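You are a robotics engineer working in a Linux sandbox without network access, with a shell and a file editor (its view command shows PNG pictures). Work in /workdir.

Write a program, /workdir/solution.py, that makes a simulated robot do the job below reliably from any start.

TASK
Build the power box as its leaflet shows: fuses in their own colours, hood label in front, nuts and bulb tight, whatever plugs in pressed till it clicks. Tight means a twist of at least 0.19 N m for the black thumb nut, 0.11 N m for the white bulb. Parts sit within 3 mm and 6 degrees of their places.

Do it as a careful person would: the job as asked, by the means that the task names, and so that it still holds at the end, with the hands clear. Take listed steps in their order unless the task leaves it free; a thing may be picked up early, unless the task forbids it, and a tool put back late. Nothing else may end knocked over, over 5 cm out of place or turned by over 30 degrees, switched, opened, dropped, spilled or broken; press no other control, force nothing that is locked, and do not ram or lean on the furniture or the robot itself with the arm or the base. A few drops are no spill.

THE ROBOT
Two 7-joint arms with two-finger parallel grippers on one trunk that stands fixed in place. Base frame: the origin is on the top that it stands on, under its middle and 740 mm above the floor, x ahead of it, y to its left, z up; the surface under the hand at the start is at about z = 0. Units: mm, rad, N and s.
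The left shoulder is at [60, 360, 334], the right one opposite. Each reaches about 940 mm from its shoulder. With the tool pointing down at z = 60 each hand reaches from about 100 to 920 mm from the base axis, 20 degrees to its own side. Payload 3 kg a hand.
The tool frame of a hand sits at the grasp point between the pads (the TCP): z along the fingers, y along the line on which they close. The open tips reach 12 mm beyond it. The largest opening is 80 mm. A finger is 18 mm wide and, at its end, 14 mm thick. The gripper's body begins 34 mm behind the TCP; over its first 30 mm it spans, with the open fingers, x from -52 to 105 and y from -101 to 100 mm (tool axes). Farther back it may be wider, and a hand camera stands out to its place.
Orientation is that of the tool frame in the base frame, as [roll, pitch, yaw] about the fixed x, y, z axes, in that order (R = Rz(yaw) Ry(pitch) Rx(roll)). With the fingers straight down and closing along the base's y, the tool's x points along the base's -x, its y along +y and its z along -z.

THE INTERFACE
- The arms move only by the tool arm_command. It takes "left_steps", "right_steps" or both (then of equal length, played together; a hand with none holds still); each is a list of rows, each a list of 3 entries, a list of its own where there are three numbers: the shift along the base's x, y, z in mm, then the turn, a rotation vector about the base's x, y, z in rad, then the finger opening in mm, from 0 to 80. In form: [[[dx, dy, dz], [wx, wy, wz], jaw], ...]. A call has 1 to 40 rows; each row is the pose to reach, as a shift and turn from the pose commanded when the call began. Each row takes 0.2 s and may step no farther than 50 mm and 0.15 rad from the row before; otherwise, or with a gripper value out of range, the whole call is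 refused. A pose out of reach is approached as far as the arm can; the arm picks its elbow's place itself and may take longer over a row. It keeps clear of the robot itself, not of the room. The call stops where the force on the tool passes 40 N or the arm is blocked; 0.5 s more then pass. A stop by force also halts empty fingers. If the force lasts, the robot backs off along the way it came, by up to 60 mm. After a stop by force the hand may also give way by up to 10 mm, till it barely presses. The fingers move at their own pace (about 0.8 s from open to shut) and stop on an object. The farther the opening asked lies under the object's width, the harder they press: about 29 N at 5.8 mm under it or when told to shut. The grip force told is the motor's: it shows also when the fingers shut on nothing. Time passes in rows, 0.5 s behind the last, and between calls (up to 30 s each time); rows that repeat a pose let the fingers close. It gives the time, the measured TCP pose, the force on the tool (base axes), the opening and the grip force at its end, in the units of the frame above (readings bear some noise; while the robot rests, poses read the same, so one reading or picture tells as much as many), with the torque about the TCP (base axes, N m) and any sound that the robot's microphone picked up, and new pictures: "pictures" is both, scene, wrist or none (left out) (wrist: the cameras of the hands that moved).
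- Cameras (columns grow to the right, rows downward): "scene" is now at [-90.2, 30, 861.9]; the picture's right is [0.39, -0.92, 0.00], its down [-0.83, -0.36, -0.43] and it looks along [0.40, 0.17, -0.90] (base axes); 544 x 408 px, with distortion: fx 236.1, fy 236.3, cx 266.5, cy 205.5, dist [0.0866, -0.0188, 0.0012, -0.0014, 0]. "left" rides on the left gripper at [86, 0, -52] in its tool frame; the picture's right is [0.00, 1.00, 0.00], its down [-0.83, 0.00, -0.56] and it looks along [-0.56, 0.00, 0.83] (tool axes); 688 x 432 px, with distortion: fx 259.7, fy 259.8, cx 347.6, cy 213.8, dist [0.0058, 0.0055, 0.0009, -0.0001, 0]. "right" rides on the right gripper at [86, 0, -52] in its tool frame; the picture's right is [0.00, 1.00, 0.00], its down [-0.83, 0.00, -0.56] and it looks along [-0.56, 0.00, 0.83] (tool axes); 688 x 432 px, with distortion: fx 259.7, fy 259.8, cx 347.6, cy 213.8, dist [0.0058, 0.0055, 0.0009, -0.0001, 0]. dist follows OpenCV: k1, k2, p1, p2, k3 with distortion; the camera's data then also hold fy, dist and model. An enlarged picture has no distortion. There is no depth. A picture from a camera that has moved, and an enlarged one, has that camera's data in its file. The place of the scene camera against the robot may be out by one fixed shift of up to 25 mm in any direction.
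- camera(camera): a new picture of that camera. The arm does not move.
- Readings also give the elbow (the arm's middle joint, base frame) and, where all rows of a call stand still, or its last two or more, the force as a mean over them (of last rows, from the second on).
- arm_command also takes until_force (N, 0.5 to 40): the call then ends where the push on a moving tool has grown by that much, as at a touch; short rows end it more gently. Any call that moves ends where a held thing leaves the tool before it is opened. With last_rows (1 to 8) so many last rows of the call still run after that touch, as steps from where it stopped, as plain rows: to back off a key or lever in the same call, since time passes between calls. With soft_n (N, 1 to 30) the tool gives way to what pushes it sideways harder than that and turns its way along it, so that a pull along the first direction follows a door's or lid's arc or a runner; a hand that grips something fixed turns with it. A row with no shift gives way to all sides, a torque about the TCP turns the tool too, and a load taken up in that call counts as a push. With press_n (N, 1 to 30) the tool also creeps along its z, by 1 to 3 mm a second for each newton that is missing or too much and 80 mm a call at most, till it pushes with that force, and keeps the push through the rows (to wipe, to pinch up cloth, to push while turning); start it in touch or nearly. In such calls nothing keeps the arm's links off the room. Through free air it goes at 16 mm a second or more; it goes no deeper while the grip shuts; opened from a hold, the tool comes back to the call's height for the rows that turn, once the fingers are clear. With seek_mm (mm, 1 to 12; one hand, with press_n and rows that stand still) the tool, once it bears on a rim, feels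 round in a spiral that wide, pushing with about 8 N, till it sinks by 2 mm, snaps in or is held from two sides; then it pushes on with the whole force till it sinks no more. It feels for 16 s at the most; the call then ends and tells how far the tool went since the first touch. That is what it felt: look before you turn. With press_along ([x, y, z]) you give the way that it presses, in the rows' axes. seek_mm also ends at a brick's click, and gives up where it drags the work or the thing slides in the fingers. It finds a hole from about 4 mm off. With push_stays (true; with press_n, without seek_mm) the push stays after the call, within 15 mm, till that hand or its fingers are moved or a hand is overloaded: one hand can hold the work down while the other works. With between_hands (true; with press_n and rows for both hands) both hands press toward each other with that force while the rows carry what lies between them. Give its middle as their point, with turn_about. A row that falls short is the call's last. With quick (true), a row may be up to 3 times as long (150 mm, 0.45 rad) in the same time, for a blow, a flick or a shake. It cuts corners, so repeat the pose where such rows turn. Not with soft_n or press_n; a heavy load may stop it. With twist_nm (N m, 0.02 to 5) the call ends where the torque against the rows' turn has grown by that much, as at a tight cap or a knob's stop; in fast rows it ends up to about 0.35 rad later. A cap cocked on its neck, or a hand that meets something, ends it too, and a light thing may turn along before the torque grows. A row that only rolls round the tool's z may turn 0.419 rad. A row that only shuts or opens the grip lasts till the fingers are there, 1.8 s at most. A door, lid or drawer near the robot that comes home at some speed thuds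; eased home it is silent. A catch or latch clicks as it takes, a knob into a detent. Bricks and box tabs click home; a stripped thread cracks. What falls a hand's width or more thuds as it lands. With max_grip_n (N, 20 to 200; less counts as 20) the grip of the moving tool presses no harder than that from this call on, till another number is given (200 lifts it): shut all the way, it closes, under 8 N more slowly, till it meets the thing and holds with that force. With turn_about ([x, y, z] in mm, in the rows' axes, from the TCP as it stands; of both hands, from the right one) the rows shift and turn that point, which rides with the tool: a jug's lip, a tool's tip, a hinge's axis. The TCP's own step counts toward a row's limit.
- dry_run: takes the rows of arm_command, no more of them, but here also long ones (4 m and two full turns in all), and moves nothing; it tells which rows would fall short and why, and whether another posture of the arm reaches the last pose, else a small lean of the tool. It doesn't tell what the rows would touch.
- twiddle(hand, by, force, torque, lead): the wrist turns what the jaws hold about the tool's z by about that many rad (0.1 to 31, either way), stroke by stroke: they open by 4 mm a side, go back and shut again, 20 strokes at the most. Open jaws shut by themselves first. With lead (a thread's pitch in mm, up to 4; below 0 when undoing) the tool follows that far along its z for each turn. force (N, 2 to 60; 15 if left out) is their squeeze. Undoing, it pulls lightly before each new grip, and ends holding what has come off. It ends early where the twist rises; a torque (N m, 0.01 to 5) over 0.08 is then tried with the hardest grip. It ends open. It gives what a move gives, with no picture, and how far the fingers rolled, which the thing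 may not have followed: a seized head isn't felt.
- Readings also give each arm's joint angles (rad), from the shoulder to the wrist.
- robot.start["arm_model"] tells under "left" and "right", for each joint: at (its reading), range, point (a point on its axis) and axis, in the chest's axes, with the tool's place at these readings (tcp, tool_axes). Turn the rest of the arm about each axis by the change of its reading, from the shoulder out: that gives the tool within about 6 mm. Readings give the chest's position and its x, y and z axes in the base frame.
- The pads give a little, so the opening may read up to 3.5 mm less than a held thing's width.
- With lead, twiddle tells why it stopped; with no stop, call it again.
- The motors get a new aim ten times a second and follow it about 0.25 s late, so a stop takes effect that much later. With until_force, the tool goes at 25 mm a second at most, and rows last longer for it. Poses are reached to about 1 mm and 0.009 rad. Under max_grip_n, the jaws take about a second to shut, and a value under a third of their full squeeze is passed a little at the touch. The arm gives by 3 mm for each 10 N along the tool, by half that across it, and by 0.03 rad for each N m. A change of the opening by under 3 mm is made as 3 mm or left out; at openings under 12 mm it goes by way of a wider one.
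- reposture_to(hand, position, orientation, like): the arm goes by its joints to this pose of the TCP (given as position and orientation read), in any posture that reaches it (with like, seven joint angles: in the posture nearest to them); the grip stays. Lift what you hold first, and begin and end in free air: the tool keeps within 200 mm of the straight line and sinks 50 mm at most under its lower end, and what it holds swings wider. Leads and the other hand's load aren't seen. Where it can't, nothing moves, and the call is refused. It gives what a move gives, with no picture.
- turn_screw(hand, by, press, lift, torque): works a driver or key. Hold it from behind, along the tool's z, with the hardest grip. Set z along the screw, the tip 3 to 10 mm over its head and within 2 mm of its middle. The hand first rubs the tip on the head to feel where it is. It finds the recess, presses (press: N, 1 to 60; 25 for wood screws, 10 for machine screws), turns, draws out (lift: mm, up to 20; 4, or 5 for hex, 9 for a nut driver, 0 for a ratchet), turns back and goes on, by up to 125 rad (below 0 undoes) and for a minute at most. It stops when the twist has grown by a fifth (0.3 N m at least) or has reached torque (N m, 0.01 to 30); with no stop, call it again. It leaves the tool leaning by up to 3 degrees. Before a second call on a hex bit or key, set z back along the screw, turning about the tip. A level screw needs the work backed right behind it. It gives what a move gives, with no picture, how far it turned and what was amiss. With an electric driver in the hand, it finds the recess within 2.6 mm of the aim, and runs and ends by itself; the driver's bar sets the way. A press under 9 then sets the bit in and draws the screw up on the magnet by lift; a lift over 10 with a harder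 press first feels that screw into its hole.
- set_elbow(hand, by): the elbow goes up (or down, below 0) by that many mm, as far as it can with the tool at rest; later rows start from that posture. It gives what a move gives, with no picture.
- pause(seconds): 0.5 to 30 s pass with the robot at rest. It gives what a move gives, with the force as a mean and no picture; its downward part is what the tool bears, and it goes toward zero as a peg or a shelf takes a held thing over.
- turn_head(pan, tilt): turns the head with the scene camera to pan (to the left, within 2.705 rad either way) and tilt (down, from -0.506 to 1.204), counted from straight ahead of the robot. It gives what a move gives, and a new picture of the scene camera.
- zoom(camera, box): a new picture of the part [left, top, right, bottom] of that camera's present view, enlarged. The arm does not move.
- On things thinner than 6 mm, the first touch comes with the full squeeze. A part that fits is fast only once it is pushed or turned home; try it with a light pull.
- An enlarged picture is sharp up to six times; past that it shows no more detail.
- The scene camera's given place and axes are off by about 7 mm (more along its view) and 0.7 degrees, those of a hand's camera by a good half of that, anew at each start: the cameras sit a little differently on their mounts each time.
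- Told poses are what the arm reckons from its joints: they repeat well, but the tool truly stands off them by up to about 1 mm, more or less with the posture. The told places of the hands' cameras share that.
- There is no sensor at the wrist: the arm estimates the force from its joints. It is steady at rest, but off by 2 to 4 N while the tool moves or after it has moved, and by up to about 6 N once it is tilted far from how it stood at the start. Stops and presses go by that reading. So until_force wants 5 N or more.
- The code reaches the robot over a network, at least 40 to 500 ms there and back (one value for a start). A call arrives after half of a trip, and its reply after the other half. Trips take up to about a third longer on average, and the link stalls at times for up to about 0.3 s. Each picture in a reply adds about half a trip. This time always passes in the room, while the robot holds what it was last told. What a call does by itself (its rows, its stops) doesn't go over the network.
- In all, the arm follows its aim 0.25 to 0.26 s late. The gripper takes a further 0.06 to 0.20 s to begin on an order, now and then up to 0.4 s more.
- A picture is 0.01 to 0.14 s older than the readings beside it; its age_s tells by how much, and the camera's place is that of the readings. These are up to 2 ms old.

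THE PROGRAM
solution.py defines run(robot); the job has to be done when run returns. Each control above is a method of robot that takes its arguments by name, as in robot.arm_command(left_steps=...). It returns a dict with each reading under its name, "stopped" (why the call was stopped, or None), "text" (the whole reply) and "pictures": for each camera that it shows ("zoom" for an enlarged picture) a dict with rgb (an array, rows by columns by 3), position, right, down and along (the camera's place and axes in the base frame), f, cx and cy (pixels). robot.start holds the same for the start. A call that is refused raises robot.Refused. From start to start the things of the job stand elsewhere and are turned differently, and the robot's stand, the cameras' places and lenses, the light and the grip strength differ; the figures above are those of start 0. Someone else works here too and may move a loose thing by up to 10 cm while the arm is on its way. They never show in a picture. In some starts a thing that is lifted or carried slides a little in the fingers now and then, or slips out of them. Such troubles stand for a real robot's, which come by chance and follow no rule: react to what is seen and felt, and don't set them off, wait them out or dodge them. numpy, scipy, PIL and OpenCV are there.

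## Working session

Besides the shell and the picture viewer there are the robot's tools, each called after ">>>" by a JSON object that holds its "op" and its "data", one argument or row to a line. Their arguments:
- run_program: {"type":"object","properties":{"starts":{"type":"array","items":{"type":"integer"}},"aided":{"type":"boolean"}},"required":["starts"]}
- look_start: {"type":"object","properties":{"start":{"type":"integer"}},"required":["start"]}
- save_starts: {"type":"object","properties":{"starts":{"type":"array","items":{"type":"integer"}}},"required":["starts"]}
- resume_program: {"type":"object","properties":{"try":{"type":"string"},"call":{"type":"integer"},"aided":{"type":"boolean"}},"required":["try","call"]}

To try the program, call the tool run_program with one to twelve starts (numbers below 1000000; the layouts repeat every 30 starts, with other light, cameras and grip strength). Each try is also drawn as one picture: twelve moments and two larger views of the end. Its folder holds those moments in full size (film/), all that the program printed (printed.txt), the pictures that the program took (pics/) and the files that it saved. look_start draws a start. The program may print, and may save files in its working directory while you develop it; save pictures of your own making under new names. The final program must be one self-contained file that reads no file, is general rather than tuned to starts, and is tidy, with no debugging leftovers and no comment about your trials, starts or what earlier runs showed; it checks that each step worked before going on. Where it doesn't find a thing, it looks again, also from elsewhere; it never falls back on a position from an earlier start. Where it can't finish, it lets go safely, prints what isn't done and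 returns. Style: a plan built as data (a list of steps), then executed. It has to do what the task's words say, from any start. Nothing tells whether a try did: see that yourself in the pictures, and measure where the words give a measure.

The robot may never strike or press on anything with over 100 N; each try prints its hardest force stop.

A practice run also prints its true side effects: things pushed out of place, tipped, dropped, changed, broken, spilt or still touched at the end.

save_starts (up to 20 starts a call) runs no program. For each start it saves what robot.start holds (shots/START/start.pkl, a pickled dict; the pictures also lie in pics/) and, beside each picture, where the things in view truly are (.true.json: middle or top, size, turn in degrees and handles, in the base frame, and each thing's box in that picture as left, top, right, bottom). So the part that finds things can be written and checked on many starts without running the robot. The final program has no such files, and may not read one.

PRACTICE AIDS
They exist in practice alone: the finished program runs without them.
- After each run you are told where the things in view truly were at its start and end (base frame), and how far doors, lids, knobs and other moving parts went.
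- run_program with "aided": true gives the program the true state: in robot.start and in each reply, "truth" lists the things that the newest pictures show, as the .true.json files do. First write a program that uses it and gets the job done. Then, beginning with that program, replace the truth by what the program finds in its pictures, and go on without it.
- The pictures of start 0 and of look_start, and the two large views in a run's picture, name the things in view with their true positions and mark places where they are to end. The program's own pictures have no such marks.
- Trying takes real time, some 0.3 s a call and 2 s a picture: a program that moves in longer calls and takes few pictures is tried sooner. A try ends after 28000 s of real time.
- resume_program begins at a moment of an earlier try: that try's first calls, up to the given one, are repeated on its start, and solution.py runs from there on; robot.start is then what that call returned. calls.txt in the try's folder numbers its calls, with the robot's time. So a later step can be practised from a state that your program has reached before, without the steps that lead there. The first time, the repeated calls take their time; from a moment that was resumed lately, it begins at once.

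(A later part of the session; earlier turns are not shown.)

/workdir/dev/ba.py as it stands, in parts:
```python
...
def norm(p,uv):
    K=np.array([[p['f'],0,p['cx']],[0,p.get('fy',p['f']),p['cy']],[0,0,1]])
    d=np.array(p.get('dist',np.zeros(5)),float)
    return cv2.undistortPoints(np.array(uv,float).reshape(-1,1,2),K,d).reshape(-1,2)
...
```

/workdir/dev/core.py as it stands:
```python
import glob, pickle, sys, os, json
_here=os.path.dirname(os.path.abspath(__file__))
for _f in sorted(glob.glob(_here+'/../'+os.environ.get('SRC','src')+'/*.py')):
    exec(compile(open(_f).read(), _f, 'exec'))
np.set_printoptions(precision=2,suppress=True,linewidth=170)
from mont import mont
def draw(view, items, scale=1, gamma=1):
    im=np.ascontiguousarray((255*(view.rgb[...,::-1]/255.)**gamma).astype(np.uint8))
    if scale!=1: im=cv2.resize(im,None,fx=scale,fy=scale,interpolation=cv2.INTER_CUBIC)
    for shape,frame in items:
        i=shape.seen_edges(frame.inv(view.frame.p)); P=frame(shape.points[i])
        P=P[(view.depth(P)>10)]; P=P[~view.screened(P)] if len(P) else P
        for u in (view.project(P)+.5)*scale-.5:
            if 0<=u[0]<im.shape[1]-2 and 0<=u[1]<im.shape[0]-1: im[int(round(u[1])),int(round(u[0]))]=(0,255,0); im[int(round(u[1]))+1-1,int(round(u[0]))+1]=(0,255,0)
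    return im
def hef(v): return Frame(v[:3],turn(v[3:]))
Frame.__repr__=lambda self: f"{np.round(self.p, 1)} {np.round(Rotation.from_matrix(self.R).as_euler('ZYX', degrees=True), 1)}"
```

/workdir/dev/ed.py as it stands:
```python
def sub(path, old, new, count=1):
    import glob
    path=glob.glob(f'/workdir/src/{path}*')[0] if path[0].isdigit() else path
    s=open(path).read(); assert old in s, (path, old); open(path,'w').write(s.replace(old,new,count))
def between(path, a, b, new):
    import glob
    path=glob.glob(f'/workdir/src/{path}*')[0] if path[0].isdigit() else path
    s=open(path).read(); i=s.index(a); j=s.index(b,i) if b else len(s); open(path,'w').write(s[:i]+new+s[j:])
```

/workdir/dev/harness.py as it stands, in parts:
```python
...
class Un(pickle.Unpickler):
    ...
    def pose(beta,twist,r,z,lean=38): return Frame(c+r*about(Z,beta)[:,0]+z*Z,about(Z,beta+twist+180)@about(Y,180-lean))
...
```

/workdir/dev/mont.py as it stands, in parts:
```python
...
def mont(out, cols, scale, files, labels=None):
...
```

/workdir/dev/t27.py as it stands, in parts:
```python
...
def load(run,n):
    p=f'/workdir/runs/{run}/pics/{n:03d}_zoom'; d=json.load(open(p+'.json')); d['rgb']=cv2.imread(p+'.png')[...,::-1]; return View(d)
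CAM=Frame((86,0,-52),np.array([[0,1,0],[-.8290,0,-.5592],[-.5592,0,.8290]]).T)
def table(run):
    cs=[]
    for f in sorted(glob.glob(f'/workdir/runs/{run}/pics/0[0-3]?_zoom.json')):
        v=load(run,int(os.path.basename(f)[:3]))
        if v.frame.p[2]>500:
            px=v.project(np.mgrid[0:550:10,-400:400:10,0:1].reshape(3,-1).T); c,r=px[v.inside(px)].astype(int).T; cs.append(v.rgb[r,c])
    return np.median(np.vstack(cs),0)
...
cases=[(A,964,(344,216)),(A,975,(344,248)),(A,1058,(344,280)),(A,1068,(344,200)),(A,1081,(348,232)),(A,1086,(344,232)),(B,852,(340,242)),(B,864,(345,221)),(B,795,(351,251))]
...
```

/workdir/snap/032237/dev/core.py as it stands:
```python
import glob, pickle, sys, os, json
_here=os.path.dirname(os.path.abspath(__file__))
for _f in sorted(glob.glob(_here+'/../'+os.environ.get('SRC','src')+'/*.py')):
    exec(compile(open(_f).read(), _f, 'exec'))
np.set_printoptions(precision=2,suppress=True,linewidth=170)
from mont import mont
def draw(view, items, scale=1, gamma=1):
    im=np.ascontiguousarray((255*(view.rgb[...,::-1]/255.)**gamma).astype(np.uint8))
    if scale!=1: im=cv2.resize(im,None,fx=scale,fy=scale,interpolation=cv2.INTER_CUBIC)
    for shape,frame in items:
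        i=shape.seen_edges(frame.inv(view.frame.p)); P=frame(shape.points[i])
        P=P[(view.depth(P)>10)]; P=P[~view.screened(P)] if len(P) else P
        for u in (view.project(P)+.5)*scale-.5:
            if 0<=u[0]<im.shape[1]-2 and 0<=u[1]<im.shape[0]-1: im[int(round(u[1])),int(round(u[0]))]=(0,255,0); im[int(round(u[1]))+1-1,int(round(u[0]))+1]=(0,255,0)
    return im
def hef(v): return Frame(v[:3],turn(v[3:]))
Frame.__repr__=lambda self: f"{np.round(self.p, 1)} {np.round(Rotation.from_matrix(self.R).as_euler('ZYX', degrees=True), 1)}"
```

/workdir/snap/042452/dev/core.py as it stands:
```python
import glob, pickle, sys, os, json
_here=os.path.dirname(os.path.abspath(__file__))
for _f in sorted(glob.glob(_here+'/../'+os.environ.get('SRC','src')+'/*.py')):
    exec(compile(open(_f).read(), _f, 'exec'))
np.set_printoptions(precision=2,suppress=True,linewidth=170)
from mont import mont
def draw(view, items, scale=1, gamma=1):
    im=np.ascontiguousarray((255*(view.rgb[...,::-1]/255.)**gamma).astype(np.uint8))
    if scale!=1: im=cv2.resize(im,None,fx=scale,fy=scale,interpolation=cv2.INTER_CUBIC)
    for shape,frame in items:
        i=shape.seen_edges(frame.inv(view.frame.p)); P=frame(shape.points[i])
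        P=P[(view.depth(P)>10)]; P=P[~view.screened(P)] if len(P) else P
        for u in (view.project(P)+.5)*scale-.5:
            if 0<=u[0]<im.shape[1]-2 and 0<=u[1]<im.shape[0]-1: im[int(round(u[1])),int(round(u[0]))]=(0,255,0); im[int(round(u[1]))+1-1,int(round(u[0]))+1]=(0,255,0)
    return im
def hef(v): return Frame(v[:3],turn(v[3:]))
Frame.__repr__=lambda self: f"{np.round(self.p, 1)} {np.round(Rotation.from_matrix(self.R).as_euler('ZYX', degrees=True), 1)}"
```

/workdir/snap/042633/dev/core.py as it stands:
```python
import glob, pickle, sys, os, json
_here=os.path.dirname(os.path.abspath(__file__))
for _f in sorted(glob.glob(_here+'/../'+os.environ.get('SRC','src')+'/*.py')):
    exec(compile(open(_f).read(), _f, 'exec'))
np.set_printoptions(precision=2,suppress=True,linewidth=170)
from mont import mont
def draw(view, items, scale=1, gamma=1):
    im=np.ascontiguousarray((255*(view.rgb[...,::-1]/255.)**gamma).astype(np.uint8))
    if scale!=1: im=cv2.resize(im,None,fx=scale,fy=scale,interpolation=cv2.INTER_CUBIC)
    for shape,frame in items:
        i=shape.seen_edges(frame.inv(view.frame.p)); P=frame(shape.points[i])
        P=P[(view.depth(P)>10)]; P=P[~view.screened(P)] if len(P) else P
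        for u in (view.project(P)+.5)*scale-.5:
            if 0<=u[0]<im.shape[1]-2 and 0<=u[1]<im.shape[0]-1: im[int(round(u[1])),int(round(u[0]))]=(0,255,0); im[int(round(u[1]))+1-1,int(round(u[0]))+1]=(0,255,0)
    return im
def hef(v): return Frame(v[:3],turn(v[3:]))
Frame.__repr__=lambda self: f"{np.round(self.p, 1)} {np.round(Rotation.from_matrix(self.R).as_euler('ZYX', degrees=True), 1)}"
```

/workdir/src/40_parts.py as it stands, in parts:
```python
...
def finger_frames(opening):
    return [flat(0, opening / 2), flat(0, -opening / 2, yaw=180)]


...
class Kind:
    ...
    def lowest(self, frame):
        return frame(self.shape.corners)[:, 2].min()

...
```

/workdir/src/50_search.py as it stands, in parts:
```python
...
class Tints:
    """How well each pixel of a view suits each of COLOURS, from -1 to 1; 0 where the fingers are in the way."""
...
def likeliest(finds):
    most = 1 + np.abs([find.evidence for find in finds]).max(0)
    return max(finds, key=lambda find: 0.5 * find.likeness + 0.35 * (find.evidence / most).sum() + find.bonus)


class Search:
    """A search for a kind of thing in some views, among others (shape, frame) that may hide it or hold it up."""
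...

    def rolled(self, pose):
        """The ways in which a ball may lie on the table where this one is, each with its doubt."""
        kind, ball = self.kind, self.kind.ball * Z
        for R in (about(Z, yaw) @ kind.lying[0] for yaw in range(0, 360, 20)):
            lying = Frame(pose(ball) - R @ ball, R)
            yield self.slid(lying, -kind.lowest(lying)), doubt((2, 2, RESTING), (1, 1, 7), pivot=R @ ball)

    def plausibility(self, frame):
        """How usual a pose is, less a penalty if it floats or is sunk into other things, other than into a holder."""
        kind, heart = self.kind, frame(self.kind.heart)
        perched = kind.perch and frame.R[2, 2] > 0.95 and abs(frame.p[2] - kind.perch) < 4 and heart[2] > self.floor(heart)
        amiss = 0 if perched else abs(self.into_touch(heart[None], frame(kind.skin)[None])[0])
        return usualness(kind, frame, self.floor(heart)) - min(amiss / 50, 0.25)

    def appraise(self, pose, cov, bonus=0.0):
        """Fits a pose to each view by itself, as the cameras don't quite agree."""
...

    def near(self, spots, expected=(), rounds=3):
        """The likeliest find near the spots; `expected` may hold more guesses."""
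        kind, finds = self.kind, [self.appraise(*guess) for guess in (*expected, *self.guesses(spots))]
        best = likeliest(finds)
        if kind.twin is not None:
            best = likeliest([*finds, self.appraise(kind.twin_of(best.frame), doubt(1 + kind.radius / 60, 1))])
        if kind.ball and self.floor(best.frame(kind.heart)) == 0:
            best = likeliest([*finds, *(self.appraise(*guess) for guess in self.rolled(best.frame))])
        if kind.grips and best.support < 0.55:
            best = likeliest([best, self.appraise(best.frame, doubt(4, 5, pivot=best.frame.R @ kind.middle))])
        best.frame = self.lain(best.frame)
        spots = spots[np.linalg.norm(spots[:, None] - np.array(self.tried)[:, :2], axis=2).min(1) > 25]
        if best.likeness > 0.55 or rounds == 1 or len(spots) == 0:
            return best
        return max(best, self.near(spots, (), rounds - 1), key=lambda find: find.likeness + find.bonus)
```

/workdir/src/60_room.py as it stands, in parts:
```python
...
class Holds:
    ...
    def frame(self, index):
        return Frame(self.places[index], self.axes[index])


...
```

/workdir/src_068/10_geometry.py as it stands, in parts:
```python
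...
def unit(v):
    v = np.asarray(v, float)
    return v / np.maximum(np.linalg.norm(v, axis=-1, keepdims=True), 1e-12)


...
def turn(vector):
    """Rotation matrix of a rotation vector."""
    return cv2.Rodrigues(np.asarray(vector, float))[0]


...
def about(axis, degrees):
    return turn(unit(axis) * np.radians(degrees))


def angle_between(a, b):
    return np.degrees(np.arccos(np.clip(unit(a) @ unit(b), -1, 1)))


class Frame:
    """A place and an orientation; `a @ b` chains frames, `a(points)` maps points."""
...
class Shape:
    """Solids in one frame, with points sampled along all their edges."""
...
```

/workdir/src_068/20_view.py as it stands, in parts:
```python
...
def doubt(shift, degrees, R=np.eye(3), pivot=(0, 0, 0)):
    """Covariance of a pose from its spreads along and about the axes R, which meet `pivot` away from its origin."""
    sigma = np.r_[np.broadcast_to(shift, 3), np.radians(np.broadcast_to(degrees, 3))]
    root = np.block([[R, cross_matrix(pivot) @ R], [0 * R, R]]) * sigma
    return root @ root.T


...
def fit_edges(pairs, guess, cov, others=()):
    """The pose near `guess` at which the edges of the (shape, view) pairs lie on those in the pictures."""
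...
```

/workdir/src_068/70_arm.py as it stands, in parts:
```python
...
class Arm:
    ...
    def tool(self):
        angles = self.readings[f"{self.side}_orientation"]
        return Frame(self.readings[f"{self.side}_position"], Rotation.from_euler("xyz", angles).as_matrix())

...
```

View /tmp/t28.png

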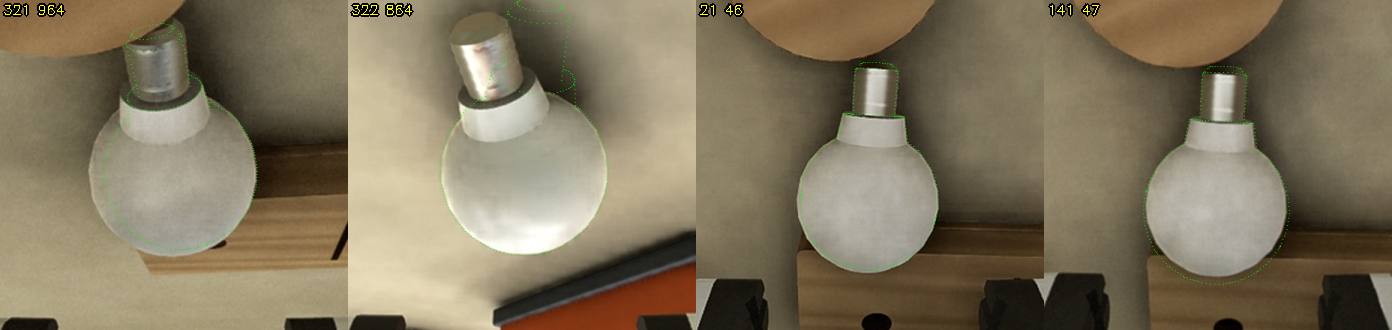

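```bash
cd /workdir && grep -n "^class Edges" -A52 src/20_view.py && cat > dev/t28.py <<'E'
exec(open('/workdir/dev/t27.py').read().split('part=int')[0])
ims=[];labs=[]
GL=Shape([BULB.solids[2]],1.0); ball=43.5*Z
for run,n,px in cases:
    if (run[9:],n) not in (('321',964),('322',864),('21',46),('141',47),('21',52),('141',53),('21',93)): continue
    v=load(run,n); tool=v.frame@CAM.inv
    ray=v.frame.R@np.r_[(np.array(px)-v.centre)/v.focal,1]; c=v.frame.p+ray*(22.5-v.frame.p[2])/ray[2]
    v.screens=[(FINGER,tool@f) for f in finger_frames(51)]
    se=Search(BULB,[Tints(v,table(run))],[]); f=se.near(np.mgrid[-30:31:5,-30:31:5].reshape(2,-1).T+c[:2],(),1)
    cam=v.frame.p-f.frame(ball); cb=np.degrees(np.arctan2(cam[1],cam[0]))
    R0=turn(np.cross(Z,unit(cam))/np.linalg.norm(np.cross(Z,unit(cam)))*np.radians(angle_between(Z,cam)))
    g=fit_edges([(GL,v)],Frame(f.frame(ball)-R0@ball,R0),doubt(4,0.1,pivot=R0@ball)); centre=g.frame(ball)
    print(run,n,'centre',f.frame(ball),centre,'globe sup %.2f %.0f'%(g.support,g.shown))
    fs=[]
    for yaw in range(0,360,15):
        R=about(Z,yaw)@BULB.lying[0]; fs.append(se.appraise(Frame(centre-R@ball,R),doubt(0.3,(3,3,6),pivot=R@ball)))
    for g in sorted(fs,key=lambda g:-g.evidence[0])[:4]+[likeliest(fs)]:
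        d=-g.frame.R[:,2]; b=np.degrees(np.arctan2(d[1],d[0]))
        print('  rel %4.0f slope %3.0f sup %.2f match %.2f ev %s bonus %.2f low %.1f'%((b-cb+180)%360-180,np.degrees(np.arcsin(d[2])),g.support,g.match,g.evidence,g.bonus,BULB.lowest(g.frame)))
    g=max(fs,key=lambda g:g.evidence[0])
    ims.append(cv2.dilate(draw(v,[(BULB.shape,g.frame)],2),np.ones((2,2)))[150:700,400:980]); labs.append(f'{run[9:]} {n}')
mont('/tmp/t28.png',4,0.6,ims,labs)
E
python dev/t28.py
```

```text
89:class Edges:
90-    """The edge points of a shape that show in one view, and how their pixels follow a step of the shape."""
91-
92-    def __init__(self, shape, frame, view, others=()):
93-        index = shape.seen_edges(frame.inv(view.frame.p))
94-        points = frame(shape.points[index])
95-        keep = view.inside(view.project(points), 3) & (view.depth(points) > 20)
96-        keep[keep] = ~view.screened(points[keep], others)
97-        index, self.points, self.view = index[keep], points[keep], view
98-        self.arms, self.weight = self.points - frame.p, shape.weight[index]
99-        self.pixels = view.project(self.points)
100-        self.along = unit(view.project(self.points + 0.1 * shape.tangents[index] @ frame.R.T) - self.pixels)
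101-        self.across = self.along[:, ::-1] * (1, -1)
102-        slope = np.stack([((view.project(self.points + 0.1 * e) - self.pixels) * self.across).sum(1) * 10
103-                          for e in np.eye(3)], 1)
104-        self.rates = np.c_[slope, np.cross(self.arms, slope)]
105-        self.scale = view.focal[0] / view.depth(self.points)
106-
107-    def scores(self, steps, blur):
108-        """How well the edges run along the picture's after each of these steps, give or take `blur` mm."""
109-        some = slice(None, None, len(self.points) // 150 + 1)
110-        grain = cv2.GaussianBlur(self.view.grain, (0, 0), max(1.0, blur * self.scale.mean()))
111-        moved = self.points[some] + steps[:, None, :3] + np.cross(steps[:, None, 3:], self.arms[some])
112-        nx, ny = self.across[some].T
113-        agreement = (sample(grain, self.view.project(moved)) * np.c_[nx * nx - ny * ny, 2 * nx * ny]).sum(-1)
114-        return agreement @ self.weight[some] * some.step * max(1.0, blur * self.scale.mean())
115-
116-    def probe(self, reach):
117-        """Reads the picture across each edge point, `reach` mm to either side."""
118-        half = int(np.clip(np.ceil(reach * self.scale.max()), 3, 60))
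119-        line = self.pixels[:, None] + self.across[:, None] * np.arange(-half - 2, half + 3)[:, None]
120-        tones = sum(sample(self.view.tones, line + self.along[:, None] * s) for s in (-2, 0, 2)) / 3
121-        rise = np.sqrt(((tones[:, 2:] - tones[:, :-2]) ** 2).mean(-1))
122-        before, here, after = rise[:, :-2], rise[:, 1:-1], rise[:, 2:]
123-        self.peaks = np.where((here > before) & (here >= after), here ** 2 / (here ** 2 + FAINT_EDGE ** 2), 0)
124-        self.places = np.arange(-half, half + 1) + np.clip(
125-            0.5 * (before - after) / np.minimum(before - 2 * here + after, -1e-6), -1, 1)
126-
127-    def match(self, step, spread):
128-        """After this step: the offset in pixels of the likeliest edge for each point, and its weight."""
129-        width = np.maximum(spread * self.scale, 0.7)[:, None]
130-        merit = self.peaks * np.exp(-0.5 * ((self.places - (self.rates @ step)[:, None]) / width) ** 2)
131-        best = np.arange(len(merit)), merit.argmax(1)
132-        return self.places[best], merit[best] * self.weight
133-
134-
135-def doubt(shift, degrees, R=np.eye(3), pivot=(0, 0, 0)):
136-    """Covariance of a pose from its spreads along and about the axes R, which meet `pivot` away from its origin."""
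137-    sigma = np.r_[np.broadcast_to(shift, 3), np.radians(np.broadcast_to(degrees, 3))]
138-    root = np.block([[R, cross_matrix(pivot) @ R], [0 * R, R]]) * sigma
139-    return root @ root.T
140-
141-
068_start321 964 centre [ 370.14 -366.44   28.17] [ 370.05 -366.44   28.18] globe sup 0.75 128
  rel    8 slope -17 sup 0.69 match 0.10 ev [102.98   2.29] bonus -0.07 low 5.8
  rel    8 slope -17 sup 0.67 match 0.09 ev [98.82  1.95] bonus -0.15 low 5.9
  rel -142 slope -23 sup 0.74 match 0.24 ev [71.03  4.9 ] bonus -0.06 low 5.7
  rel  134 slope -23 sup 0.67 match 0.14 ev [68.06  2.93] bonus -0.06 low 5.7
  rel -142 slope -23 sup 0.74 match 0.24 ev [71.03  4.9 ] bonus -0.06 low 5.7
068_start322 864 centre [381.7  415.05  22.49] [381.08 414.74  20.42] globe sup 0.67 128
  rel   15 slope -16 sup 0.62 match 0.02 ev [83.48  0.47] bonus -0.11 low -2.0
  rel   16 slope -20 sup 0.53 match 0.02 ev [60.62  0.52] bonus -0.03 low -1.9
  rel  151 slope -22 sup 0.67 match 0.12 ev [56.35  2.36] bonus -0.11 low -2.0
  rel -135 slope -21 sup 0.60 match 0.18 ev [55.82  3.58] bonus -0.11 low -2.0
  rel -153 slope -22 sup 0.68 match 0.19 ev [55.02  3.61] bonus -0.11 low -2.0
070_start21 46 centre [ 367.48 -357.16   22.48] [ 367.69 -357.     25.74] globe sup 0.80 128
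  rel   -6 slope -21 sup 0.81 match 0.78 ev [120.49  33.17] bonus -0.09 low 3.2
  rel  166 slope -25 sup 0.81 match 0.80 ev [82.94 31.45] bonus 0.00 low 2.0
  rel  147 slope -23 sup 0.74 match 0.78 ev [82.03 31.47] bonus -0.09 low 3.3
  rel  179 slope -24 sup 0.80 match 0.80 ev [81.45 31.3 ] bonus -0.08 low 3.0
  rel   -6 slope -21 sup 0.81 match 0.78 ev [120.49  33.17] bonus -0.09 low 3.2
070_start21 52 centre [ 374.07 -361.69   22.49] [ 374.07 -362.     25.26] globe sup 0.74 128
  rel  149 slope -24 sup 0.74 match 0.58 ev [71.2  18.16] bonus -0.08 low 2.4
  rel  157 slope -21 sup 0.77 match 0.58 ev [70.56 17.99] bonus -0.08 low 2.9
  rel -148 slope -24 sup 0.72 match 0.64 ev [69.02 20.01] bonus -0.08 low 2.1
  rel  134 slope -26 sup 0.67 match 0.54 ev [69.01 17.04] bonus 0.00 low 0.8
  rel -148 slope -24 sup 0.72 match 0.64 ev [69.02 20.01] bonus -0.08 low 2.1
070_start21 93 centre [425.38  -1.65  22.49] [425.43  -1.94  26.3 ] globe sup 0.88 128
  rel  161 slope -15 sup 0.80 match 0.70 ev [112.61  34.44] bonus -0.11 low 3.8
  rel -168 slope -20 sup 0.70 match 0.67 ev [86.42 33.08] bonus -0.10 low 3.9
  rel -139 slope -25 sup 0.70 match 0.68 ev [86.09 33.36] bonus -0.08 low 2.4
  rel  151 slope -20 sup 0.69 match 0.71 ev [83.26 34.93] bonus -0.10 low 3.8
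  rel  161 slope -15 sup 0.80 match 0.70 ev [112.61  34.44] bonus -0.11 low 3.8
070_start141 47 centre [ 366.88 -360.94   22.49] [ 368.84 -361.     17.7 ] globe sup 0.80 128
  rel   -4 slope -17 sup 0.79 match 0.91 ev [117.22  34.32] bonus -0.17 low -4.8
  rel -179 slope -25 sup 0.82 match 0.91 ev [81.95 31.76] bonus -0.20 low -6.0
  rel  150 slope -23 sup 0.74 match 0.88 ev [81.72 31.64] bonus -0.18 low -4.9
  rel  168 slope -26 sup 0.82 match 0.89 ev [81.   31.21] bonus -0.21 low -6.6
  rel   -4 slope -17 sup 0.79 match 0.91 ev [117.22  34.32] bonus -0.17 low -4.8
070_start141 53 centre [ 374.2  -359.72   22.49] [ 373.05 -359.6    18.17] globe sup 0.77 128
  rel -176 slope -27 sup 0.77 match 0.70 ev [78.53 27.19] bonus -0.22 low -6.9
  rel  158 slope -26 sup 0.70 match 0.67 ev [75.03 26.45] bonus -0.20 low -6.0
  rel -160 slope -24 sup 0.67 match 0.67 ev [72.21 26.27] bonus -0.17 low -4.7
  rel -148 slope -26 sup 0.67 match 0.67 ev [71.45 26.32] bonus -0.20 low -6.3
  rel -176 slope -27 sup 0.77 match 0.70 ev [78.53 27.19] bonus -0.22 low -6.9
```

View /tmp/t28.png

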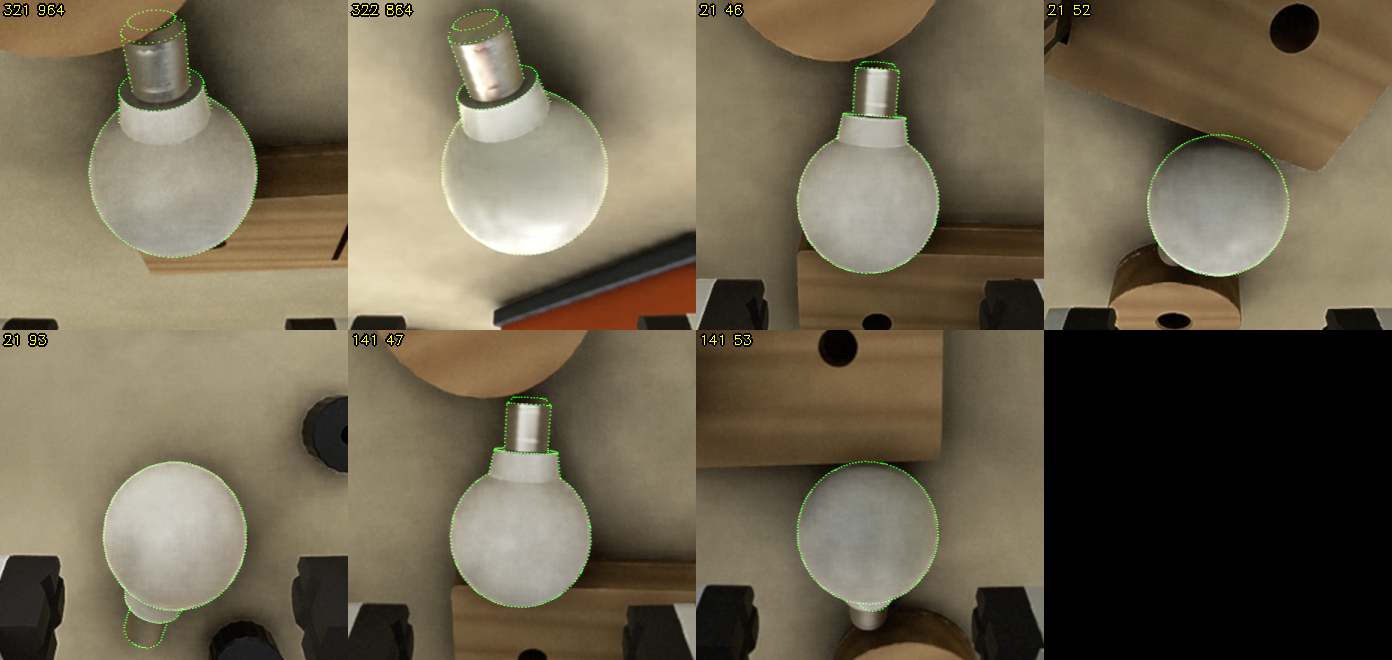

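```bash
cd /workdir && python - <<'E'
import sys; sys.path.insert(0,'dev')
from ed import *
between('50','    def rolled(self, pose):','    def plausibility(self, frame):','')
sub('50','''            best = likeliest([*finds, *(self.appraise(*guess) for guess in self.rolled(best.frame))])
''','''            best = self.rolled(best.frame)
''')
sub('50','    def near(self, spots,','''    def rolled(self, pose):
        """The find for a ball on the table whose stem has the most edges for it: as it is in this pose, or lying to any side."""
        kind, ball = self.kind, self.kind.ball * Z
        centre = self.appraise(pose, doubt(3, 0.1)).frame(ball)
        turns = [pose.R, *(about(Z, yaw) @ kind.lying[0] for yaw in range(0, 360, 15))]
        finds = [self.appraise(Frame(centre - R @ ball, R), doubt(0.8, (3, 3, 6), pivot=R @ ball)) for R in turns]
        return max(finds, key=lambda find: find.evidence[0] * (1.1 if find is finds[0] else 1))

    def near(self, spots,''')
E
cat > dev/t28.py <<'E'
exec(open('/workdir/dev/t27.py').read().split('part=int')[0])
ball=43.5*Z
for run,n,px in cases[int(sys.argv[1])::2]:
    if n in (65,68,69,91,87): continue
    v=load(run,n); tool=v.frame@CAM.inv
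    ray=v.frame.R@np.r_[(np.array(px)-v.centre)/v.focal,1]; c=v.frame.p+ray*(22.5-v.frame.p[2])/ray[2]
    v.screens=[(FINGER,tool@f) for f in finger_frames(51)]
    se=Search(BULB,[Tints(v,table(run))],[]); se.lain=lambda f:f; f=se.near(np.mgrid[-30:31:5,-30:31:5].reshape(2,-1).T+c[:2],(),1)
    cam=v.frame.p-f.frame(ball); cb=np.degrees(np.arctan2(cam[1],cam[0]))
    g=se.appraise(f.frame,doubt(0.5,6,pivot=f.frame.R@ball)); s=[]
    for h in (f,g):
        d=-h.frame.R[:,2]; b=np.degrees(np.arctan2(d[1],d[0]))
        s.append('rel %4.0f slope %3.0f sup %.2f'%((b-cb+180)%360-180,np.degrees(np.arcsin(d[2])),h.support))
    print(run[9:],n,*s,'match %.2f bonus %.2f'%(f.match,f.bonus))
E
python dev/t28.py 0 > /tmp/o0 2>&1 & python dev/t28.py 1 > /tmp/o1 2>&1; wait; cat /tmp/o0 /tmp/o1
```

```text
321 964 rel    8 slope -17 sup 0.69 rel    8 slope -17 sup 0.69 match 0.10 bonus -0.06
321 1058 rel -156 slope  89 sup 0.65 rel -156 slope  89 sup 0.65 match 0.43 bonus -0.15
321 1081 rel -107 slope  90 sup 0.64 rel -120 slope  90 sup 0.65 match 0.56 bonus 0.00
322 852 rel   15 slope -17 sup 0.80 rel   15 slope -17 sup 0.80 match 0.65 bonus -0.16
322 795 rel  -11 slope -90 sup 0.91 rel   21 slope -89 sup 0.91 match 0.67 bonus 0.07
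21 52 rel  134 slope -26 sup 0.69 rel  134 slope -27 sup 0.70 match 0.54 bonus 0.00
21 98 rel   -1 slope -18 sup 0.77 rel   -1 slope -17 sup 0.78 match 0.87 bonus -0.10
141 53 rel -179 slope -16 sup 0.81 rel -179 slope -16 sup 0.80 match 0.70 bonus -0.15
141 97 rel  177 slope -16 sup 0.82 rel  177 slope -16 sup 0.82 match 0.83 bonus -0.16
321 975 rel    1 slope -19 sup 0.78 rel    1 slope -18 sup 0.79 match 0.78 bonus 0.00
321 1068 rel  -26 slope  90 sup 0.70 rel  -24 slope  90 sup 0.70 match 0.34 bonus 0.00
321 1086 rel -161 slope  90 sup 0.67 rel -163 slope  90 sup 0.67 match 0.18 bonus -0.01
322 864 rel   15 slope -16 sup 0.63 rel   15 slope -16 sup 0.63 match 0.02 bonus -0.11
21 46 rel   -6 slope -18 sup 0.83 rel   -6 slope -17 sup 0.83 match 0.77 bonus -0.09
21 93 rel  161 slope -15 sup 0.80 rel  161 slope -15 sup 0.81 match 0.70 bonus -0.11
141 47 rel   -4 slope -18 sup 0.79 rel   -4 slope -17 sup 0.80 match 0.91 bonus -0.17
```

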